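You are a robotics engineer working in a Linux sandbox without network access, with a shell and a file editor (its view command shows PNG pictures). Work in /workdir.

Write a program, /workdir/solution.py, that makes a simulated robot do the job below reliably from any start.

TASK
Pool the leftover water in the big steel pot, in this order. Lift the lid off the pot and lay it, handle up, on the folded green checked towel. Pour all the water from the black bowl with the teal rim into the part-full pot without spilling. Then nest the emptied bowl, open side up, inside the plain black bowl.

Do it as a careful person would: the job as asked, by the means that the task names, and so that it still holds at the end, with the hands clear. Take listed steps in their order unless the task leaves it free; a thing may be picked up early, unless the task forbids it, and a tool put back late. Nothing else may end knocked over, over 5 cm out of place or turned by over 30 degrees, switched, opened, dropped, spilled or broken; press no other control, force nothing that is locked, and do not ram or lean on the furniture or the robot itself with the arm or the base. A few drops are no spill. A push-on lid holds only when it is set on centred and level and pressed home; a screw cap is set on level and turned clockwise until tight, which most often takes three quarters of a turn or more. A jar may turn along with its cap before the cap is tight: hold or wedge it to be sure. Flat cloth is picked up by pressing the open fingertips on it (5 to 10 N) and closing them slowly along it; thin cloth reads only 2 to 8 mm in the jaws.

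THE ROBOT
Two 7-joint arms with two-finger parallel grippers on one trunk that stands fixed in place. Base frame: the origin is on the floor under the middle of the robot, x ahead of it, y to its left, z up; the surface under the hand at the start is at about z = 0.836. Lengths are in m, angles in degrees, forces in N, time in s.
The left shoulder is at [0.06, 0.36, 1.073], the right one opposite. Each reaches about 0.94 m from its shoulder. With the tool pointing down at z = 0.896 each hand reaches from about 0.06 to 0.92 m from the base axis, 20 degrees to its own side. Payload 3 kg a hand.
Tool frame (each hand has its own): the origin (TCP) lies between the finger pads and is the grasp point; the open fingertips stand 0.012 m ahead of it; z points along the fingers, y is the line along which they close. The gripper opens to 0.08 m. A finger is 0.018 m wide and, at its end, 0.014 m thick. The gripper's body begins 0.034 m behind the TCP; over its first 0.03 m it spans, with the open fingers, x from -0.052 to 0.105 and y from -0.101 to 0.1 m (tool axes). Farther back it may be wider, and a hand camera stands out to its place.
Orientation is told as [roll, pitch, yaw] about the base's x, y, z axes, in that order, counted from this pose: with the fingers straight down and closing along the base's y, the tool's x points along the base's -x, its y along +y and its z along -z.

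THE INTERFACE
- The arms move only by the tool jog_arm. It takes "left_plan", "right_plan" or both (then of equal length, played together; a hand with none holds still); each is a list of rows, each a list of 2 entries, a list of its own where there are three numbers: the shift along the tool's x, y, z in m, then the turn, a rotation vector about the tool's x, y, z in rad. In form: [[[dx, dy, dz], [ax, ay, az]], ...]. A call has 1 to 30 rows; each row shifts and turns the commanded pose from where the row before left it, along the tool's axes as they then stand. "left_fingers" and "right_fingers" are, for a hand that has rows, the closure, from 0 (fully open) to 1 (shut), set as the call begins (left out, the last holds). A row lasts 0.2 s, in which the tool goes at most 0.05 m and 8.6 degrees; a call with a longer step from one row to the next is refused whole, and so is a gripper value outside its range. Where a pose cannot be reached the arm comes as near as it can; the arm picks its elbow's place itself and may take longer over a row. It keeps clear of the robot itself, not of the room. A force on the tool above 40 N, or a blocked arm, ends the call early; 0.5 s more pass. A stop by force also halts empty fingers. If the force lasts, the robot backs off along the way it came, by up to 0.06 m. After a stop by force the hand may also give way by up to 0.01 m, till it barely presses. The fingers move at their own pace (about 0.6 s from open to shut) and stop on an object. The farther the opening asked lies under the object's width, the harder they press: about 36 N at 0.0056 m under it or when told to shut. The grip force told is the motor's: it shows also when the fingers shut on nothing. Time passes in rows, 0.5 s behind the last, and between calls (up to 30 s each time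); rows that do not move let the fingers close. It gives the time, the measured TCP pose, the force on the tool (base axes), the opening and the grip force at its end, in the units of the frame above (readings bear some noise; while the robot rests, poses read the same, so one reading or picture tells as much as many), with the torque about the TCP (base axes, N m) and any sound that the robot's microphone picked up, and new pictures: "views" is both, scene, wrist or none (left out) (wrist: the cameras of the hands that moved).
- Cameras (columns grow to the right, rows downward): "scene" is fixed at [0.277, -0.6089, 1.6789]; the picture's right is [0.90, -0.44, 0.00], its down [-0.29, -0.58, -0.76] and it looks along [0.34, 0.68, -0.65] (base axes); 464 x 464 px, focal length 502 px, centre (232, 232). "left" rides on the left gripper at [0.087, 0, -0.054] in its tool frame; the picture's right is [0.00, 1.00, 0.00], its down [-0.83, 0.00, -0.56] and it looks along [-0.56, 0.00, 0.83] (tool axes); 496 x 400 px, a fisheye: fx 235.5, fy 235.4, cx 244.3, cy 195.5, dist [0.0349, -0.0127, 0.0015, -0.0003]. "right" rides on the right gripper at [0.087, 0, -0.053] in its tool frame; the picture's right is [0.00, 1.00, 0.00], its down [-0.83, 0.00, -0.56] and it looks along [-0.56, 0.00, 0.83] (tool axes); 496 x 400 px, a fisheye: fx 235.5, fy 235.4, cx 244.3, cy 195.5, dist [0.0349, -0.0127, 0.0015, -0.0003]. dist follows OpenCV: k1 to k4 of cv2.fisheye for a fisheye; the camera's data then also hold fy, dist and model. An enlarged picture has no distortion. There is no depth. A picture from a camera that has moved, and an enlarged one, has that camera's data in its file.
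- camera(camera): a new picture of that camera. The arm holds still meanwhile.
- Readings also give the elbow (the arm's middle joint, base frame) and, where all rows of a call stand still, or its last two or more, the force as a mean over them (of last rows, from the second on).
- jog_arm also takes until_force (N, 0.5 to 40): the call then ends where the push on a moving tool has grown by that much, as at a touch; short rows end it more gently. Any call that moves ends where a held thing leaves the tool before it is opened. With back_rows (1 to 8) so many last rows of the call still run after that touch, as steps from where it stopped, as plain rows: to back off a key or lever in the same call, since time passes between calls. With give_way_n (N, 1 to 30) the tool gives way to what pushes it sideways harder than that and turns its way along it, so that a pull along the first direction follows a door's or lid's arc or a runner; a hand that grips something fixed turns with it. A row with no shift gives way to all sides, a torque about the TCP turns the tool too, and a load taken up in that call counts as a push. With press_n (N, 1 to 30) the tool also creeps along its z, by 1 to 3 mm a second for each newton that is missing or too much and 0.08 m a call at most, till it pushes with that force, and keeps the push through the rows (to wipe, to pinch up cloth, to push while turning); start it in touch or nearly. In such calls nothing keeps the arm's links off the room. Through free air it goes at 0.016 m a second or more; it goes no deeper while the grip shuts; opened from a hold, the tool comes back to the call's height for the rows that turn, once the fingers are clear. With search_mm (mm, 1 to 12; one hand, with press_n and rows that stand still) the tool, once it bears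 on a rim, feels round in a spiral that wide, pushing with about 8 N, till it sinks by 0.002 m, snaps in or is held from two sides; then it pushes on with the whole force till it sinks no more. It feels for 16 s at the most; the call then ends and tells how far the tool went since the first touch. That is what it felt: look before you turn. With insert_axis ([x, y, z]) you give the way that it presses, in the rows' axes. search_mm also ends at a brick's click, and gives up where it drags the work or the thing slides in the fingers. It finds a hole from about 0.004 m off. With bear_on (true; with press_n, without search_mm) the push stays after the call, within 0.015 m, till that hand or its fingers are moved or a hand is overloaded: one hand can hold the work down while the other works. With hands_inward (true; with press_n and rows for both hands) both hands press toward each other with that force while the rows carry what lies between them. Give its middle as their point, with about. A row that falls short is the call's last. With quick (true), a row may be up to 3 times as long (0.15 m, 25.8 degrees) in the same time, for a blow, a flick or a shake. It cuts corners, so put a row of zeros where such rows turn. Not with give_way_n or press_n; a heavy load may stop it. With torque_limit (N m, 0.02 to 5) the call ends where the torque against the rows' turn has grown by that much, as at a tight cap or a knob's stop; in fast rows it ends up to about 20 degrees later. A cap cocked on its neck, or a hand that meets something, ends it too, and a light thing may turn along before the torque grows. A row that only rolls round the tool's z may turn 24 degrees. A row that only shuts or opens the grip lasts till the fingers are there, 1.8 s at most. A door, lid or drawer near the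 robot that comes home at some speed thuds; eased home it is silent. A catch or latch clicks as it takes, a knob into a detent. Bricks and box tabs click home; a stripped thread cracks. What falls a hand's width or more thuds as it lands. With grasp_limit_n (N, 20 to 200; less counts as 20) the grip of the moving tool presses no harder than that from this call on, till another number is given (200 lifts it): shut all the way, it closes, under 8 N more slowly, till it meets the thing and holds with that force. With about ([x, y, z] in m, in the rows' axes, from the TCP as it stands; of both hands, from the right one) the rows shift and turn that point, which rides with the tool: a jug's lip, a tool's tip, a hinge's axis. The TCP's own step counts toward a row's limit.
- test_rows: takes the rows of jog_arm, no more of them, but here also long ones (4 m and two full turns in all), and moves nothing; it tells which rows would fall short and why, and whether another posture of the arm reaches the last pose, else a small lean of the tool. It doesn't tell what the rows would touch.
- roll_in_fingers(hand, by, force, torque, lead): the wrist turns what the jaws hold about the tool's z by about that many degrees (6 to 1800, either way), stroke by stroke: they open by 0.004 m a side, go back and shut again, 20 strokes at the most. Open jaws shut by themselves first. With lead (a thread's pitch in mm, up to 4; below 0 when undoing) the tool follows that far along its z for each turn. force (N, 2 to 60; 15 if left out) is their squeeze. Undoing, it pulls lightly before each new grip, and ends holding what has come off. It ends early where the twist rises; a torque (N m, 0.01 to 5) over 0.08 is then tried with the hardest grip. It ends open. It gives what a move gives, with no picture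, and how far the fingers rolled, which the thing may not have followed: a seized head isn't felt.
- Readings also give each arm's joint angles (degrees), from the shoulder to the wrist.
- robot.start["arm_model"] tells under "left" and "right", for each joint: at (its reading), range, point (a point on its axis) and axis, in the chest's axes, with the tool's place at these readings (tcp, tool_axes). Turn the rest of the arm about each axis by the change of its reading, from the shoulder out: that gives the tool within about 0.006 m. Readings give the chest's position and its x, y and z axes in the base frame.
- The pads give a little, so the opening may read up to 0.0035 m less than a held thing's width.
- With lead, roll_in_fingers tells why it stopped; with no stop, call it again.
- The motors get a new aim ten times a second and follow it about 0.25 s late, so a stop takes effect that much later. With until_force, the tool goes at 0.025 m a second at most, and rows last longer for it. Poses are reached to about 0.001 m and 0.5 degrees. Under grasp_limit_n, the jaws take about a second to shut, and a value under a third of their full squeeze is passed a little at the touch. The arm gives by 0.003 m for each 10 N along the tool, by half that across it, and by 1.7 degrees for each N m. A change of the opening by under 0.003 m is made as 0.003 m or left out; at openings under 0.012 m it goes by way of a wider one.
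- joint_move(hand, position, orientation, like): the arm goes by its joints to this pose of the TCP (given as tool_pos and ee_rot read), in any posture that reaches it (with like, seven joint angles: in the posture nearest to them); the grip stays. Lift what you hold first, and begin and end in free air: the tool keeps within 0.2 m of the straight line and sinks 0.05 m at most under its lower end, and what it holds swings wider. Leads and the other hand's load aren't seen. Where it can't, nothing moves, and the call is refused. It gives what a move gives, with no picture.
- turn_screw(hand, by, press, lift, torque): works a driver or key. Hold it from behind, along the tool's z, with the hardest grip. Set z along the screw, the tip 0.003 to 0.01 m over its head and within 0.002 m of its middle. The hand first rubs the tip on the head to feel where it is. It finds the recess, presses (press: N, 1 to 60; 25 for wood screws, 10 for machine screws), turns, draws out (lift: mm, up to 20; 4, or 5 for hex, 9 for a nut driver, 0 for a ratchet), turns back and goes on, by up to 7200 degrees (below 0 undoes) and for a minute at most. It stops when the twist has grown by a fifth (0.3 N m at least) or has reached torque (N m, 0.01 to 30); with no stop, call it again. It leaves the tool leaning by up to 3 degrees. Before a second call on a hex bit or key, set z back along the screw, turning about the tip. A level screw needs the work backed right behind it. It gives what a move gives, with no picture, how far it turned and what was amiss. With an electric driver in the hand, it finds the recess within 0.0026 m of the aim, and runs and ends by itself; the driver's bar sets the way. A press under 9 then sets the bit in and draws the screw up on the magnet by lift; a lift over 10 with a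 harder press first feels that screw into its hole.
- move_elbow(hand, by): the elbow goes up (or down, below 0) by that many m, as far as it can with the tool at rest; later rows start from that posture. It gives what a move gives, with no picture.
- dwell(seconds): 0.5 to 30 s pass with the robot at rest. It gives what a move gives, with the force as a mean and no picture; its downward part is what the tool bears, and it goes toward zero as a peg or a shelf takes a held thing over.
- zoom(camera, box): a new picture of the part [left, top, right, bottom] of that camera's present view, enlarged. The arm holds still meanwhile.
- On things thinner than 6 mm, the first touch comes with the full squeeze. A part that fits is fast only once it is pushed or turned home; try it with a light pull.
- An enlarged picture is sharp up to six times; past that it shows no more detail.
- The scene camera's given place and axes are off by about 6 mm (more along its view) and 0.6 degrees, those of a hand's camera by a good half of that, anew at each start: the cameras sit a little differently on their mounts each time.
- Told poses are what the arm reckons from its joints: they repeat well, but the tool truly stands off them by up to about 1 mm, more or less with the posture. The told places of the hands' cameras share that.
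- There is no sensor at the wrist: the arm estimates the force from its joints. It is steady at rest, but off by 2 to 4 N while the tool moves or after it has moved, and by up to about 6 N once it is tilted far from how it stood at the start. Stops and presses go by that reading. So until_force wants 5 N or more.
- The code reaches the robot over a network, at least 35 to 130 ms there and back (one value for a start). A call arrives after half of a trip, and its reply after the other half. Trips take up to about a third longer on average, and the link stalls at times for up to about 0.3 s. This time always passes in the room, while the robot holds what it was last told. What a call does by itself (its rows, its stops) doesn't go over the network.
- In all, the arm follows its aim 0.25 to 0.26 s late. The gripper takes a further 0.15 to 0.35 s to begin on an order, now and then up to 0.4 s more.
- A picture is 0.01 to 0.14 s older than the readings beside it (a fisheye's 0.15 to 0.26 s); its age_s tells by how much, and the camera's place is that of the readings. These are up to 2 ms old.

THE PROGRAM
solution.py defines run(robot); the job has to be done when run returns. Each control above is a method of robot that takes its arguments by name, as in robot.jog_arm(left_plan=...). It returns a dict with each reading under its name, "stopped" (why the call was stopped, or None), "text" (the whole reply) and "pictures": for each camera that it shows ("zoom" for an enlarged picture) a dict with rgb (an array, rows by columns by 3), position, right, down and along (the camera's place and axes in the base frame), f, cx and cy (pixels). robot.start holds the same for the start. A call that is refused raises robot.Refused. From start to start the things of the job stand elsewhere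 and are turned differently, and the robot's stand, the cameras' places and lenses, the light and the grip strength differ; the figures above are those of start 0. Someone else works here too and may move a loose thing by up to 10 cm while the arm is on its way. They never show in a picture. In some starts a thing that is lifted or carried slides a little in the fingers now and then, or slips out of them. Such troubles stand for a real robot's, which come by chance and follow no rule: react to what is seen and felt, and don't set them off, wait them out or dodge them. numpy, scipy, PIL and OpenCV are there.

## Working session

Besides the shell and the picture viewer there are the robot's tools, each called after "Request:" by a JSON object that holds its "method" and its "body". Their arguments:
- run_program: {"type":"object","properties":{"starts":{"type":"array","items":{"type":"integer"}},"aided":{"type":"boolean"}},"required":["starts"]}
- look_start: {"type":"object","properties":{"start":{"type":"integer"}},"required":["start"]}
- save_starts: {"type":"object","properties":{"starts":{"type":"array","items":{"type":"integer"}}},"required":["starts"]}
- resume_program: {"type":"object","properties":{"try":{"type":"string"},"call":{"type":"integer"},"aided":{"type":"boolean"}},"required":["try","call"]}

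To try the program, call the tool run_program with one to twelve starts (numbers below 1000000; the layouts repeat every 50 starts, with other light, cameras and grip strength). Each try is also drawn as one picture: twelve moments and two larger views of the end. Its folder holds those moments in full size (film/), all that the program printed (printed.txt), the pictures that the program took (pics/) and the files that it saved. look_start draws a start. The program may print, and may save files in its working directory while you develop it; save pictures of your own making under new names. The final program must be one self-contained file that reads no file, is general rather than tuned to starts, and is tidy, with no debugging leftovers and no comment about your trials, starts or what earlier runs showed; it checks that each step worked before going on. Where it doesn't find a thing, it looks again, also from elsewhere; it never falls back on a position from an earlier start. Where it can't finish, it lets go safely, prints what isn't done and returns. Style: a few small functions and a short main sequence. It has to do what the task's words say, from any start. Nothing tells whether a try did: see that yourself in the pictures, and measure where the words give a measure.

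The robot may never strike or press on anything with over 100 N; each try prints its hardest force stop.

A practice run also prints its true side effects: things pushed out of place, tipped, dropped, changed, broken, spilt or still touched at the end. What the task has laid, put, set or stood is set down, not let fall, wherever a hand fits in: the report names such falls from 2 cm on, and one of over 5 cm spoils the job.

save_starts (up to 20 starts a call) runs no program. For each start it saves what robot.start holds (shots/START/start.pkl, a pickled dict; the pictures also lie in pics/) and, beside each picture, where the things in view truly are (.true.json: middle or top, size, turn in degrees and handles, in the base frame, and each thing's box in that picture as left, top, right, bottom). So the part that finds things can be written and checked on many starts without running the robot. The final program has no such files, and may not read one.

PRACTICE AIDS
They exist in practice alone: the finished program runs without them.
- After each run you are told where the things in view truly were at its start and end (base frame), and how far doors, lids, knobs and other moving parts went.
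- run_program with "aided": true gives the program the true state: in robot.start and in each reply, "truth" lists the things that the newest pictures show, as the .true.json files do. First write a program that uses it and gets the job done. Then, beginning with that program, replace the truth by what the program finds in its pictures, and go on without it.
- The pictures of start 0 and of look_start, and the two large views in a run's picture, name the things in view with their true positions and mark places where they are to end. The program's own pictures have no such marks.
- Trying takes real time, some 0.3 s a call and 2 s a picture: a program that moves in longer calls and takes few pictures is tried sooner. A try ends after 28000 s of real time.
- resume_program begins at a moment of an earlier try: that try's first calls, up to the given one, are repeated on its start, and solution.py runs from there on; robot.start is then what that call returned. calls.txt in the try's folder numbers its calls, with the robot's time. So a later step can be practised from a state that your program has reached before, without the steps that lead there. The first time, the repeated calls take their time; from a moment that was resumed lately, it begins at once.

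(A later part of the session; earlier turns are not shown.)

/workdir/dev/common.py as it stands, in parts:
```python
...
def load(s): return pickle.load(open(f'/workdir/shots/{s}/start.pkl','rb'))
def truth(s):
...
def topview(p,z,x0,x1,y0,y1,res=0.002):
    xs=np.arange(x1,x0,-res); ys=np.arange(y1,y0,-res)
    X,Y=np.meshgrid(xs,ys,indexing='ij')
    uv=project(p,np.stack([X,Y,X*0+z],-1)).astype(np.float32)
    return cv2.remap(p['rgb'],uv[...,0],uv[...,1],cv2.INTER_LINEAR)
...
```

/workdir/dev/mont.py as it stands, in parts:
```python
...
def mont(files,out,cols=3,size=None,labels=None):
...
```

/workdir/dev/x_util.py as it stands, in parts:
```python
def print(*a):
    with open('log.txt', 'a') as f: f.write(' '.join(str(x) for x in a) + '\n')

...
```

View /workdir/start0/pics/000_scene.png

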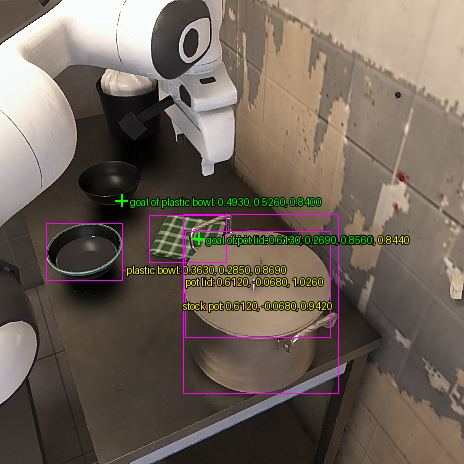

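```bash
cd /workdir; cat dev/t_find.py; echo ------; cat dev/t_find2.py; echo ------; cat dev/t_plan4.py; echo -----; cat dev/t_wall.py; cat dev/mont.py; nproc; ls runs | tail -5
```

```text
import sys,time; sys.path.insert(0,'/workdir/dev')
from common import *
exec(''.join(open('/workdir/dev/'+f).read() for f in ('p1_head.py','p1b_eyes.py')))
np.set_printoptions(precision=2,suppress=True,linewidth=200)
for name,f,rad,z in (('teal',score_teal,.083,.9),('black',score_black,.083,.9),('lid',score_lid,.131,1.01),('towel',score_towel,.08,.85)):
  if sys.argv[1:] and name not in sys.argv[1:]: continue
  for cam in ('left','right','scene'):
    rows=[]; t0=time.time()
    for s in range(40):
        r=load(s);T=truth(s); p=View(r['pictures'][cam])
        a=np.linspace(0,360,60); vis=p.sample((T[name][:2]+rad*heading(a).T)[None],z)[1].mean()
        sc,xy=locate(f,p,np.array([0.55,0.1]),0.6); rows.append((s,vis,sc,*(1000*(xy-T[name][:2])),wrap(2*(handle_yaw(p,xy,POT_RIM)-T['lid_yaw']))/2 if name=='lid' else 0))
    A=np.array(rows); e=np.hypot(A[:,3],A[:,4]); good=e<40
    print(name,cam,'found',good.sum(),'score',np.percentile(A[good,2],[0,10,50]),'err mean',A[good,3:].mean(0),'sd',A[good,3:].std(0),'max %.1f'%e[good].max(),'| wrong (s,vis,score)',[(int(x[0]),round(float(x[1]),1),round(float(x[2]),2)) for x in A[~good][np.argsort(-A[~good,2])][:4]],'%.2fs'%((time.time()-t0)/40))
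if 'wall' in sys.argv or not sys.argv[1:]:
  o=[]
  for s in range(40):
    r=load(s);T=truth(s); t0=time.time()
    res=[wall_line(View(r['pictures'][c]),T['pot'][:2],np.arange(-75,76,1.0)) for c in SIDES]
    o.append([v for x in res for v in (x[0],wrap(x[1]-T['pot_yaw']-82),1000*(x[2]-heading(x[1])@T['pot'][:2]-0.247))])
  o=np.array(o); print('wall',o.min(0),o.mean(0),o.std(0),o.max(0),time.time()-t0)
------
import sys,time,glob; sys.path.insert(0,'/workdir/dev')
from common import *
exec(''.join(open('/workdir/dev/'+f).read() for f in ('p1_head.py','p1b_eyes.py')))
np.set_printoptions(precision=2,suppress=True,linewidth=200)
cases=[('lid',score_lid,0,POT_RIM),('teal',score_teal,4,RIM),('teal',score_teal,5,RIM),('black',score_black,3,RIM),('black',score_black,4,RIM),('pot',score_pot,3,POT_RIM),('pot',score_pot,8,POT_RIM),('pot',score_pot,9,POT_RIM),('black',score_black,12,RIM),('black',score_black,13,RIM),('teal',score_teal,16,RIM+0.01)]
for name,f,i,z in cases:
    if sys.argv[1:] and name not in sys.argv[1:]: continue
    rows=[]
    for s in (0,3,4,5,6,7,8,9,10):
        T=truth(s); d=f'/workdir/runs/{"006" if s else "005"}_start{s}'
        fs=[x for x in sorted(glob.glob(d+'/pics/*_left.png')) if '/000_' not in x]
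        if len(fs)!=17: continue
        v=View(pic(fs[i])); c=T['black' if i==16 else name][:2]
        sc,xy,dz=locate(f,v,c,0.12,z)
        off=grid(0.27); S=f(v,c+off,z); S[(np.linalg.norm(off,axis=-1)<0.03)|(np.abs(off).max(-1)>0.12)]=-1
        rows.append((sc,S.max(),*(1000*(xy-c)),1000*dz,wrap(2*(handle_yaw(v,xy,POT_RIM)-T['lid_yaw']))/2 if name=='lid' else 0))
    A=np.array(rows); print(name,i,len(A),'score',A[:,0].min().round(2),np.median(A[:,0]).round(2),'clutter',A[:,1].max().round(2),'mean',A[:,2:].mean(0),'sd',A[:,2:].std(0))
------
import sys,time; sys.path.insert(0,'/workdir/dev')
from common import *
exec(''.join(open('/workdir/dev/'+f).read() for f in ('p1_head.py','p2_arm.py','x_aided.py','p3_plan.py')))
np.set_printoptions(precision=2,suppress=True,linewidth=200)
class R: pass
for s in map(int,sys.argv[1:]) if sys.argv[1:] else range(0,40):
    r=R(); r.start=load(s); T=truth(s); c=Cell(r)
    c.things={k:T[k][:2] for k in ('pot','teal','black')}; c.things['laid']=T['towel'][:2]
    n=heading(T['pot_yaw']+82); c.wall=(n,n@T['pot'][:2]+0.247); t=c.things
    t0=time.time(); 
    def txt(p): return '%.2f %d %d y%d>%d side%d %s at %s'%(p[0],p[1],p[2],p[3][0,3],p[3][-1,3],(bearing(p[4][-1,4:])-90)%360,np.array(p[5]),p[3][0,:2]-t['teal'])
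    p=plan_bowl(c,[t['teal']],c.arms[0]); o=txt(p)
    if p[0]<0.6:
        sp=t['teal']+np.stack(np.meshgrid(*[np.arange(-0.2,0.21,0.04)]*2),-1).reshape(-1,2)
        ok=(np.linalg.norm(sp-t['black'],axis=1)>0.2)&(np.linalg.norm(sp-t['pot'],axis=1)>0.26)&(np.linalg.norm(sp-t['laid'],axis=1)>0.24)&((sp-t['pot'])@n>-0.3)&((sp-t['pot'])@n<0.1)
        o+=' || '+txt(plan_bowl(c,sp[ok],c.arms[0]))
    print(f'{s:2d}',o,'%.1fs'%(time.time()-t0),flush=True)
-----
import sys,time; sys.path.insert(0,'/workdir/dev')
from common import *
exec(''.join(open('/workdir/dev/'+f).read() for f in ('p1_head.py','p1b_eyes.py','p1c_find.py')))
np.set_printoptions(precision=2,suppress=True,linewidth=200)
o=[]
for s in range(int(sys.argv[1])):
    r=load(s);T=truth(s); t0=time.time()
    sc,(n,d),sup=see_wall([r['pictures'][c] for c in SIDES],T['pot'])
    k=np.argmax(sup); sup[max(k-5,0):k+6]=0
    o.append('%d: %.0f/%.0f a%.1f d%.0f'%(s,sc,sup.max(),wrap(bearing(n)-T['pot_yaw']-82),1000*(d-n@T['pot'][:2])))
print(' | '.join(o), time.time()-t0)
import sys,numpy as np,cv2
from PIL import Image
def mont(files,out,cols=3,size=None,labels=None):
    ims=[np.array(Image.open(f).convert('RGB')) if isinstance(f,str) else f.copy() for f in files]
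    if size: ims=[cv2.resize(i,(size,int(size*i.shape[0]/i.shape[1])),interpolation=cv2.INTER_AREA) for i in ims]
    H=max(i.shape[0] for i in ims);W=max(i.shape[1] for i in ims)
    o=[]
    for k,i in enumerate(ims):
        c=np.zeros((H,W,3),np.uint8);c[:i.shape[0],:i.shape[1]]=i
        l=labels[k] if labels else (files[k].split('/')[-1][:-4] if isinstance(files[k],str) else str(k))
        cv2.putText(c,l,(3,14),0,0.45,(255,255,0),1);o.append(c)
    while len(o)%cols:o.append(o[0]*0)
    Image.fromarray(np.vstack([np.hstack(o[i:i+cols]) for i in range(0,len(o),cols)])).save(out)
if __name__=='__main__':
    mont(sys.argv[3:],'/workdir/dev/t.png',int(sys.argv[1]),int(sys.argv[2]) or None)
2
017_start2
018_start2
019_start1
020_start1
021_start1
```

```bash
cd /workdir; cat > dev/t_lay.py <<'E'
import sys; sys.path.insert(0,'dev')
from common import *
for s in range(40):
    T=truth(s); d=load(s)
    f=lambda n: '%6.3f %6.3f'%tuple(T[n][:2])
    print(s,'pot',f('pot'),'y%4.0f'%T['pot_yaw'],'lidy %4.0f'%T['lid_yaw'],'towel',f('towel'),'teal',f('teal'),'black',f('black'),'d_tb %.3f'%np.linalg.norm(T['teal'][:2]-T['black'][:2]), 'L',np.round(d['left_tool_pos'],2),'R',np.round(d['right_tool_pos'],2))
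E
python3 dev/t_lay.py
```

```text
0 pot  0.612 -0.068 y -82 lidy -130 towel  0.613  0.269 teal  0.363  0.285 black  0.493  0.526 d_tb 0.274 L [0.51 0.43 1.32] R [0.53 0.01 1.26]
1 pot  0.562 -0.168 y -82 lidy -130 towel  0.630  0.141 teal  0.282  0.092 black  0.314  0.329 d_tb 0.239 L [0.58 0.29 1.24] R [ 0.51 -0.17  1.28]
2 pot  0.562 -0.118 y -82 lidy -130 towel  0.708  0.282 teal  0.351  0.182 black  0.471  0.512 d_tb 0.351 L [0.52 0.44 1.34] R [ 0.48 -0.09  1.33]
3 pot  0.562 -0.068 y -82 lidy -130 towel  0.610  0.267 teal  0.290  0.015 black  0.519  0.499 d_tb 0.535 L [0.41 0.26 1.35] R [ 0.48 -0.07  1.31]
4 pot  0.562 -0.118 y -82 lidy -130 towel  0.617  0.443 teal  0.430  0.201 black  0.305  0.460 d_tb 0.288 L [0.47 0.39 1.28] R [0.41 0.   1.33]
5 pot  0.562 -0.218 y -82 lidy -130 towel  0.595  0.162 teal  0.281 -0.097 black  0.297  0.228 d_tb 0.325 L [0.46 0.15 1.34] R [ 0.57 -0.34  1.31]
6 pot  0.612 -0.068 y -82 lidy -130 towel  0.741  0.286 teal  0.329  0.062 black  0.346  0.428 d_tb 0.366 L [0.4  0.33 1.28] R [ 0.48 -0.09  1.31]
7 pot  0.562 -0.068 y -82 lidy -130 towel  0.598  0.410 teal  0.287  0.017 black  0.290  0.384 d_tb 0.367 L [0.45 0.4  1.25] R [ 0.48 -0.04  1.29]
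8 pot  0.562 -0.118 y -82 lidy -130 towel  0.671  0.339 teal  0.305  0.282 black  0.369  0.538 d_tb 0.264 L [0.45 0.4  1.27] R [ 0.41 -0.04  1.34]
9 pot  0.562 -0.068 y -82 lidy -130 towel  0.651  0.365 teal  0.297  0.146 black  0.357  0.361 d_tb 0.223 L [0.53 0.44 1.31] R [ 0.48 -0.08  1.35]
10 pot  0.562 -0.068 y -82 lidy -130 towel  0.703  0.346 teal  0.344  0.255 black  0.404  0.527 d_tb 0.279 L [0.42 0.47 1.31] R [ 0.52 -0.04  1.31]
11 pot  0.597 -0.269 y-127 lidy -175 towel  0.878  0.016 teal  0.499 -0.015 black  0.725  0.244 d_tb 0.344 L [0.47 0.12 1.28] R [ 0.56 -0.37  1.28]
12 pot  0.612 -0.168 y -82 lidy -130 towel  0.748  0.292 teal  0.347  0.068 black  0.368  0.312 d_tb 0.245 L [0.57 0.39 1.27] R [ 0.6  -0.14  1.25]
13 pot  0.612 -0.168 y -82 lidy -130 towel  0.715  0.357 teal  0.320 -0.015 black  0.325  0.385 d_tb 0.400 L [0.52 0.28 1.27] R [ 0.48 -0.08  1.28]
14 pot  0.562 -0.168 y -82 lidy -130 towel  0.658  0.391 teal  0.287  0.120 black  0.357  0.363 d_tb 0.253 L [0.53 0.39 1.28] R [ 0.51 -0.1   1.33]
15 pot  0.562 -0.118 y -82 lidy -130 towel  0.543  0.445 teal  0.405  0.195 black  0.315  0.500 d_tb 0.318 L [0.46 0.48 1.3 ] R [ 0.41 -0.02  1.34]
16 pot  0.562 -0.068 y -82 lidy -130 towel  0.700  0.377 teal  0.365  0.258 black  0.345  0.596 d_tb 0.339 L [0.43 0.53 1.25] R [0.41 0.   1.33]
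17 pot  0.612 -0.118 y -82 lidy -130 towel  0.615  0.312 teal  0.357 -0.065 black  0.330  0.467 d_tb 0.533 L [0.55 0.42 1.26] R [ 0.47 -0.12  1.32]
18 pot  0.562 -0.068 y -82 lidy -130 towel  0.674  0.349 teal  0.291  0.081 black  0.412  0.318 d_tb 0.266 L [0.54 0.37 1.34] R [ 0.6  -0.15  1.25]
19 pot  0.562 -0.168 y -82 lidy -130 towel  0.599  0.137 teal  0.299  0.134 black  0.444  0.402 d_tb 0.305 L [0.48 0.32 1.31] R [ 0.47 -0.14  1.35]
20 pot  0.562 -0.168 y -82 lidy -130 towel  0.664  0.388 teal  0.341  0.196 black  0.357  0.468 d_tb 0.272 L [0.5  0.36 1.31] R [ 0.48 -0.1   1.25]
21 pot  0.562 -0.118 y -82 lidy -130 towel  0.688  0.407 teal  0.320  0.080 black  0.375  0.467 d_tb 0.391 L [0.49 0.43 1.34] R [ 0.49 -0.02  1.26]
22 pot  0.562 -0.218 y -82 lidy -130 towel  0.525  0.184 teal  0.287  0.068 black  0.324  0.285 d_tb 0.220 L [0.6  0.23 1.26] R [ 0.52 -0.21  1.26]
23 pot  0.562 -0.118 y -82 lidy -130 towel  0.571  0.448 teal  0.300  0.124 black  0.292  0.545 d_tb 0.421 L [0.52 0.45 1.25] R [ 0.41 -0.05  1.35]
24 pot  0.562 -0.168 y -82 lidy -130 towel  0.658  0.234 teal  0.310 -0.102 black  0.291  0.240 d_tb 0.343 L [0.6  0.33 1.25] R [ 0.45 -0.17  1.31]
25 pot  0.562 -0.318 y -82 lidy -130 towel  0.699  0.171 teal  0.320 -0.120 black  0.293  0.154 d_tb 0.275 L [0.48 0.09 1.33] R [ 0.49 -0.29  1.35]
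26 pot  0.562 -0.118 y -82 lidy -130 towel  0.461  0.315 teal  0.320  0.080 black  0.321  0.531 d_tb 0.451 L [0.37 0.38 1.35] R [ 0.48 -0.09  1.26]
27 pot  0.612 -0.068 y -82 lidy -130 towel  0.727  0.306 teal  0.418  0.272 black  0.518  0.567 d_tb 0.311 L [0.51 0.47 1.34] R [ 0.48 -0.04  1.31]
28 pot  0.612 -0.118 y -82 lidy -130 towel  0.720  0.289 teal  0.332  0.016 black  0.486  0.373 d_tb 0.389 L [0.58 0.28 1.29] R [ 0.47 -0.12  1.32]
29 pot  0.562 -0.068 y -82 lidy -130 towel  0.559  0.313 teal  0.285  0.056 black  0.322  0.594 d_tb 0.539 L [0.42 0.36 1.32] R [ 0.48 -0.05  1.27]
30 pot  0.612 -0.118 y -82 lidy -130 towel  0.670  0.209 teal  0.380  0.188 black  0.543  0.448 d_tb 0.307 L [0.5  0.3  1.29] R [ 0.48 -0.09  1.35]
31 pot  0.562 -0.118 y -82 lidy -130 towel  0.590  0.190 teal  0.289  0.102 black  0.424  0.471 d_tb 0.393 L [0.47 0.3  1.27] R [ 0.48 -0.07  1.34]
32 pot  0.562 -0.118 y -82 lidy -130 towel  0.682  0.438 teal  0.439  0.282 black  0.427  0.492 d_tb 0.210 L [0.49 0.49 1.34] R [ 0.48 -0.01  1.27]
33 pot  0.612 -0.168 y -82 lidy -130 towel  0.642  0.419 teal  0.337 -0.160 black  0.401  0.320 d_tb 0.484 L [0.59 0.34 1.31] R [ 0.46 -0.14  1.34]
34 pot  0.562 -0.068 y -82 lidy -130 towel  0.632  0.238 teal  0.307  0.160 black  0.399  0.536 d_tb 0.387 L [0.5  0.39 1.3 ] R [ 0.41 -0.01  1.33]
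35 pot  0.612 -0.118 y -82 lidy -130 towel  0.726  0.438 teal  0.355 -0.037 black  0.352  0.529 d_tb 0.566 L [0.43 0.34 1.29] R [ 0.47 -0.1   1.25]
36 pot  0.562 -0.068 y -82 lidy -130 towel  0.687  0.406 teal  0.306 -0.033 black  0.358  0.384 d_tb 0.420 L [0.46 0.4  1.31] R [ 0.48 -0.08  1.35]
37 pot  0.562 -0.118 y -82 lidy -130 towel  0.640  0.288 teal  0.295  0.134 black  0.417  0.460 d_tb 0.348 L [0.42 0.35 1.29] R [ 0.47 -0.1   1.32]
38 pot  0.562 -0.168 y -82 lidy -130 towel  0.682  0.225 teal  0.284  0.012 black  0.313  0.413 d_tb 0.402 L [0.51 0.28 1.3 ] R [ 0.5  -0.15  1.3 ]
39 pot  0.562 -0.068 y -82 lidy -130 towel  0.607  0.348 teal  0.361  0.238 black  0.314  0.599 d_tb 0.364 L [0.48 0.48 1.35] R [0.41 0.04 1.34]
```

```bash
cd /workdir; cat > dev/t_tub.py <<'E'
import sys; sys.path.insert(0,'dev')
from common import *
seen=False
for s in range(40):
    T=truth(s); L=[]
    for c in ('scene','left','right'): L+=json.load(open(f'/workdir/shots/{s}/pics/000_{c}.true.json'))['things']
    tub=[t for t in L if t['name']=='black tub']; 
    if tub and not seen:
        seen=True
        for t in {x['name']:x for x in L}.values(): print(t)
    if tub:
        c=np.array(tub[0].get('centre',tub[0].get('top')))[:2]
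        print(s,np.round(c-T['pot'][:2],2),'black %.2f towel %.2f'%(np.linalg.norm(c-T['black'][:2]),np.linalg.norm(c-T['towel'][:2])),end=' | ')
E
python3 dev/t_tub.py; echo; cat runs/021_start1/log.txt | cut -c1-260; grep -h -o "stopped[^,]*\|fell short[^.]*\|falls short[^.]*" runs/*/calls.txt | sort | uniq -c | head; head -c 1500 runs/021_start1/calls.txt
```

```text
[  0.311   0.328   0.923   0.189   0.101 -12.9  ]
   TRUTH down left 117.0 lid [0.631, 0.141, 0.87] y165 t0; towel [0.63, 0.141, 0.844] y170 t0; bowl [0.317, 0.328, 0.894] y79 t9; pot [0.562, -0.168, 0.942] y-82 t0; bowl [0.314, 0.329, 0.869] y166 t0
   TRUTH open left 118.3 lid [0.631, 0.141, 0.87] y165 t0; towel [0.63, 0.141, 0.844] y170 t0; bowl [0.319, 0.328, 0.889] y78 t8; pot [0.562, -0.168, 0.942] y-82 t0; bowl [0.314, 0.329, 0.869] y166 t1
   TRUTH back left 119.8 lid [0.631, 0.141, 0.87] y165 t0; towel [0.63, 0.141, 0.844] y170 t0; bowl [0.32, 0.331, 0.884] y77 t11; pot [0.562, -0.168, 0.942] y-82 t0; bowl [0.313, 0.329, 0.869] y166 t1
regrip l t 121.2 p [0.3873, 0.3285, 0.9237] [-12.0, 0.1, -89.8] F [-0.4, -1.4, -1.0] M [0.19, 0.08, -0.12] w 0.0026 g 25.3 q [-1, -17, 7, 160, 4, 50, -88]  []
   TRUTH regrip left 121.2 lid [0.631, 0.141, 0.87] y165 t0; towel [0.63, 0.141, 0.844] y170 t0; bowl [0.315, 0.33, 0.886] y79 t9; pot [0.562, -0.168, 0.942] y-82 t0; bowl [0.309, 0.329, 0.869] y167 t0
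   TRUTH level left 123.1 lid [0.631, 0.141, 0.87] y165 t0; towel [0.63, 0.141, 0.844] y170 t0; bowl [0.313, 0.331, 0.898] y78 t2; pot [0.562, -0.168, 0.942] y-82 t0; bowl [0.309, 0.329, 0.869] y167 t0
[ 0.314  0.329  0.923  0.2   -0.2   -0.1  ]
   TRUTH down left 125.6 lid [0.631, 0.141, 0.87] y165 t0; towel [0.63, 0.141, 0.844] y170 t0; bowl [0.314, 0.33, 0.886] y78 t2; pot [0.562, -0.168, 0.942] y-82 t0; bowl [0.31, 0.328, 0.869] y169 t1
   TRUTH open left 127.0 lid [0.631, 0.141, 0.87] y165 t0; towel [0.63, 0.141, 0.844] y170 t0; bowl [0.309, 0.329, 0.877] y79 t0; pot [0.562, -0.168, 0.942] y-82 t0; bowl [0.309, 0.329, 0.869] y169 t0
   TRUTH end left 132.1 lid [0.631, 0.141, 0.87] y165 t0; bowl [0.309, 0.329, 0.877] y79 t0; pot [0.562, -0.168, 0.942] y-82 t0; bowl [0.309, 0.329, 0.869] y169 t0
1 4.7 s jog_arm
2 4.8 s camera
3 9.0 s jog_arm
4 10.2 s jog_arm
5 10.3 s camera
6 10.4 s camera
7 13.0 s jog_arm
8 14.7 s jog_arm
9 16.5 s jog_arm
10 18.3 s jog_arm
11 18.4 s camera
12 18.5 s camera
13 23.1 s jog_arm
14 23.2 s camera
15 23.3 s camera
16 27.1 s jog_arm
17 27.2 s camera
18 29.8 s jog_arm
19 31.0 s jog_arm
20 33.8 s jog_arm
21 33.9 s camera
22 34.0 s camera
23 34.1 s camera
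24 34.2 s camera
25 39.0 s jog_arm
26 44.7 s jog_arm
27 46.1 s jog_arm
28 48.3 s jog_arm
29 48.4 s camera
30 48.5 s camera
31 48.6 s camera
32 50.8 s jog_arm
33 52.2 s jog_arm
34 52.3 s camera
35 52.4 s camera
36 55.5 s jog_arm
37 55.6 s camera
38 58.7 s jog_arm
39 58.8 s camera
40 61.8 s jog_arm
41 61.9 s camera
42 67.7 s jog_arm
43 73.7 s jog_arm
44 73.8 s camera
45 73.9 s camera
46 75.1 s jog_arm
47 75.2 s camera
48 78.0 s jog_arm
49 78.2 s camera
50 82.0 s jog_arm
51 85.8 s jog_arm
52 89.6 s jog_arm
53 93.4 s jog_arm
54 93.5 s camera
55 93.6 s camera
56 98.6 s jog_arm
57 101.2 s dwell
58 101.3 s camera
59 101.4 s camera
60 106.0 s jog_arm
61 106.1 s camera
62 106.2 s camera
63 110.3 s jog_arm
64 112.3 s jog_arm
65 117.0 s jog_arm
66 117.1 s camera
67 118.3 s jog_arm
68 118.4 s camera
69 119.8 s jog_arm
70 119.9 s camera
71 121.2 s jog_arm
72 121.2 s camera
73 123.1 s jog_arm
74 123.2 s camera
75 125.6 s jog_arm
76 125.7 s camera
77 127.0 s jog_arm
78 127.1 s camera
79 130.3 s jog_arm
80 132.1 s jog_arm
81 132.2 s camera
```

```bash
cd /workdir; python3 - <<'E'
import json,glob,collections
names=collections.Counter(); ex={}
for f in glob.glob('shots/*/pics/*.true.json'):
    for t in json.load(open(f))['things']:
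        names[t['name']]+=1; ex.setdefault(t['name'],t)
print(names)
for v in ex.values(): print(v)
E
grep -l "tub" -r runs/*/*.txt | head -3; grep -h "tub" -r runs/006_start4/*.txt | head -3 | cut -c1-400; ls runs/006_start4 runs/006_start4/pics | head -30
python3 - <<'E'
import sys; sys.path.insert(0,'/workdir/dev')
from common import *
from mont import mont
ims=[];lab=[]
for s in (0,16,27,39,30,11):
    p=load(s)['pictures']['left']; T=truth(s)
    ims.append(topview(p,0.84,0.1,1.2,-0.1,1.2,0.003)); lab.append(str(s))
mont(ims,'/workdir/dev/t.png',3,None,lab)
E
```

```text
Counter({'plastic bowl': 141, 'pot lid': 120, 'folded tea towel': 120, 'stock pot': 120, 'black bowl': 120})
{'name': 'pot lid', 'centre': [0.562, -0.068, 1.026], 'size': [0.264, 0.26, 0.034], 'yaw': -130.0, 'tilt': 0, 'foot_top_z': [1.009, 1.043], 'handles': [[0.562, -0.068, 1.039]], 'box': [118, 161, 216, 212]}
{'name': 'folded tea towel', 'centre': [0.61, 0.267, 0.844], 'size': [0.158, 0.164, 0.017], 'yaw': -18.0, 'tilt': 0, 'foot_top_z': [0.835, 0.853], 'box': [125, 294, 204, 355]}
{'name': 'plastic bowl', 'centre': [0.29, 0.015, 0.869], 'size': [0.166, 0.166, 0.065], 'yaw': -21.0, 'tilt': 0, 'foot_top_z': [0.836, 0.901], 'box': [239, 207, 299, 249]}
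{'name': 'stock pot', 'centre': [0.562, -0.068, 0.942], 'size': [0.326, 0.256, 0.211], 'yaw': -82.0, 'tilt': 0, 'foot_top_z': [0.836, 1.047], 'handles': [[0.54, 0.086, 1.04], [0.584, -0.222, 1.04]], 'box': [117, 147, 217, 264]}
{'name': 'black bowl', 'top': [0.519, 0.499, 0.84], 'size': [0.062, 0.062], 'yaw': 16.0}
runs/005_start0/printed.txt
runs/006_start4:
calls.txt
film
film.png
log.txt
pics
printed.txt
solution.py

runs/006_start4/pics:
000_left.json
000_left.png
000_right.json
000_right.png
000_scene.json
000_scene.png
003_scene.json
003_scene.png
007_left.json
007_left.png
008_scene.json
008_scene.png
014_left.json
014_left.png
015_scene.json
015_scene.png
019_left.json
019_left.png
020_scene.json
020_scene.png
```

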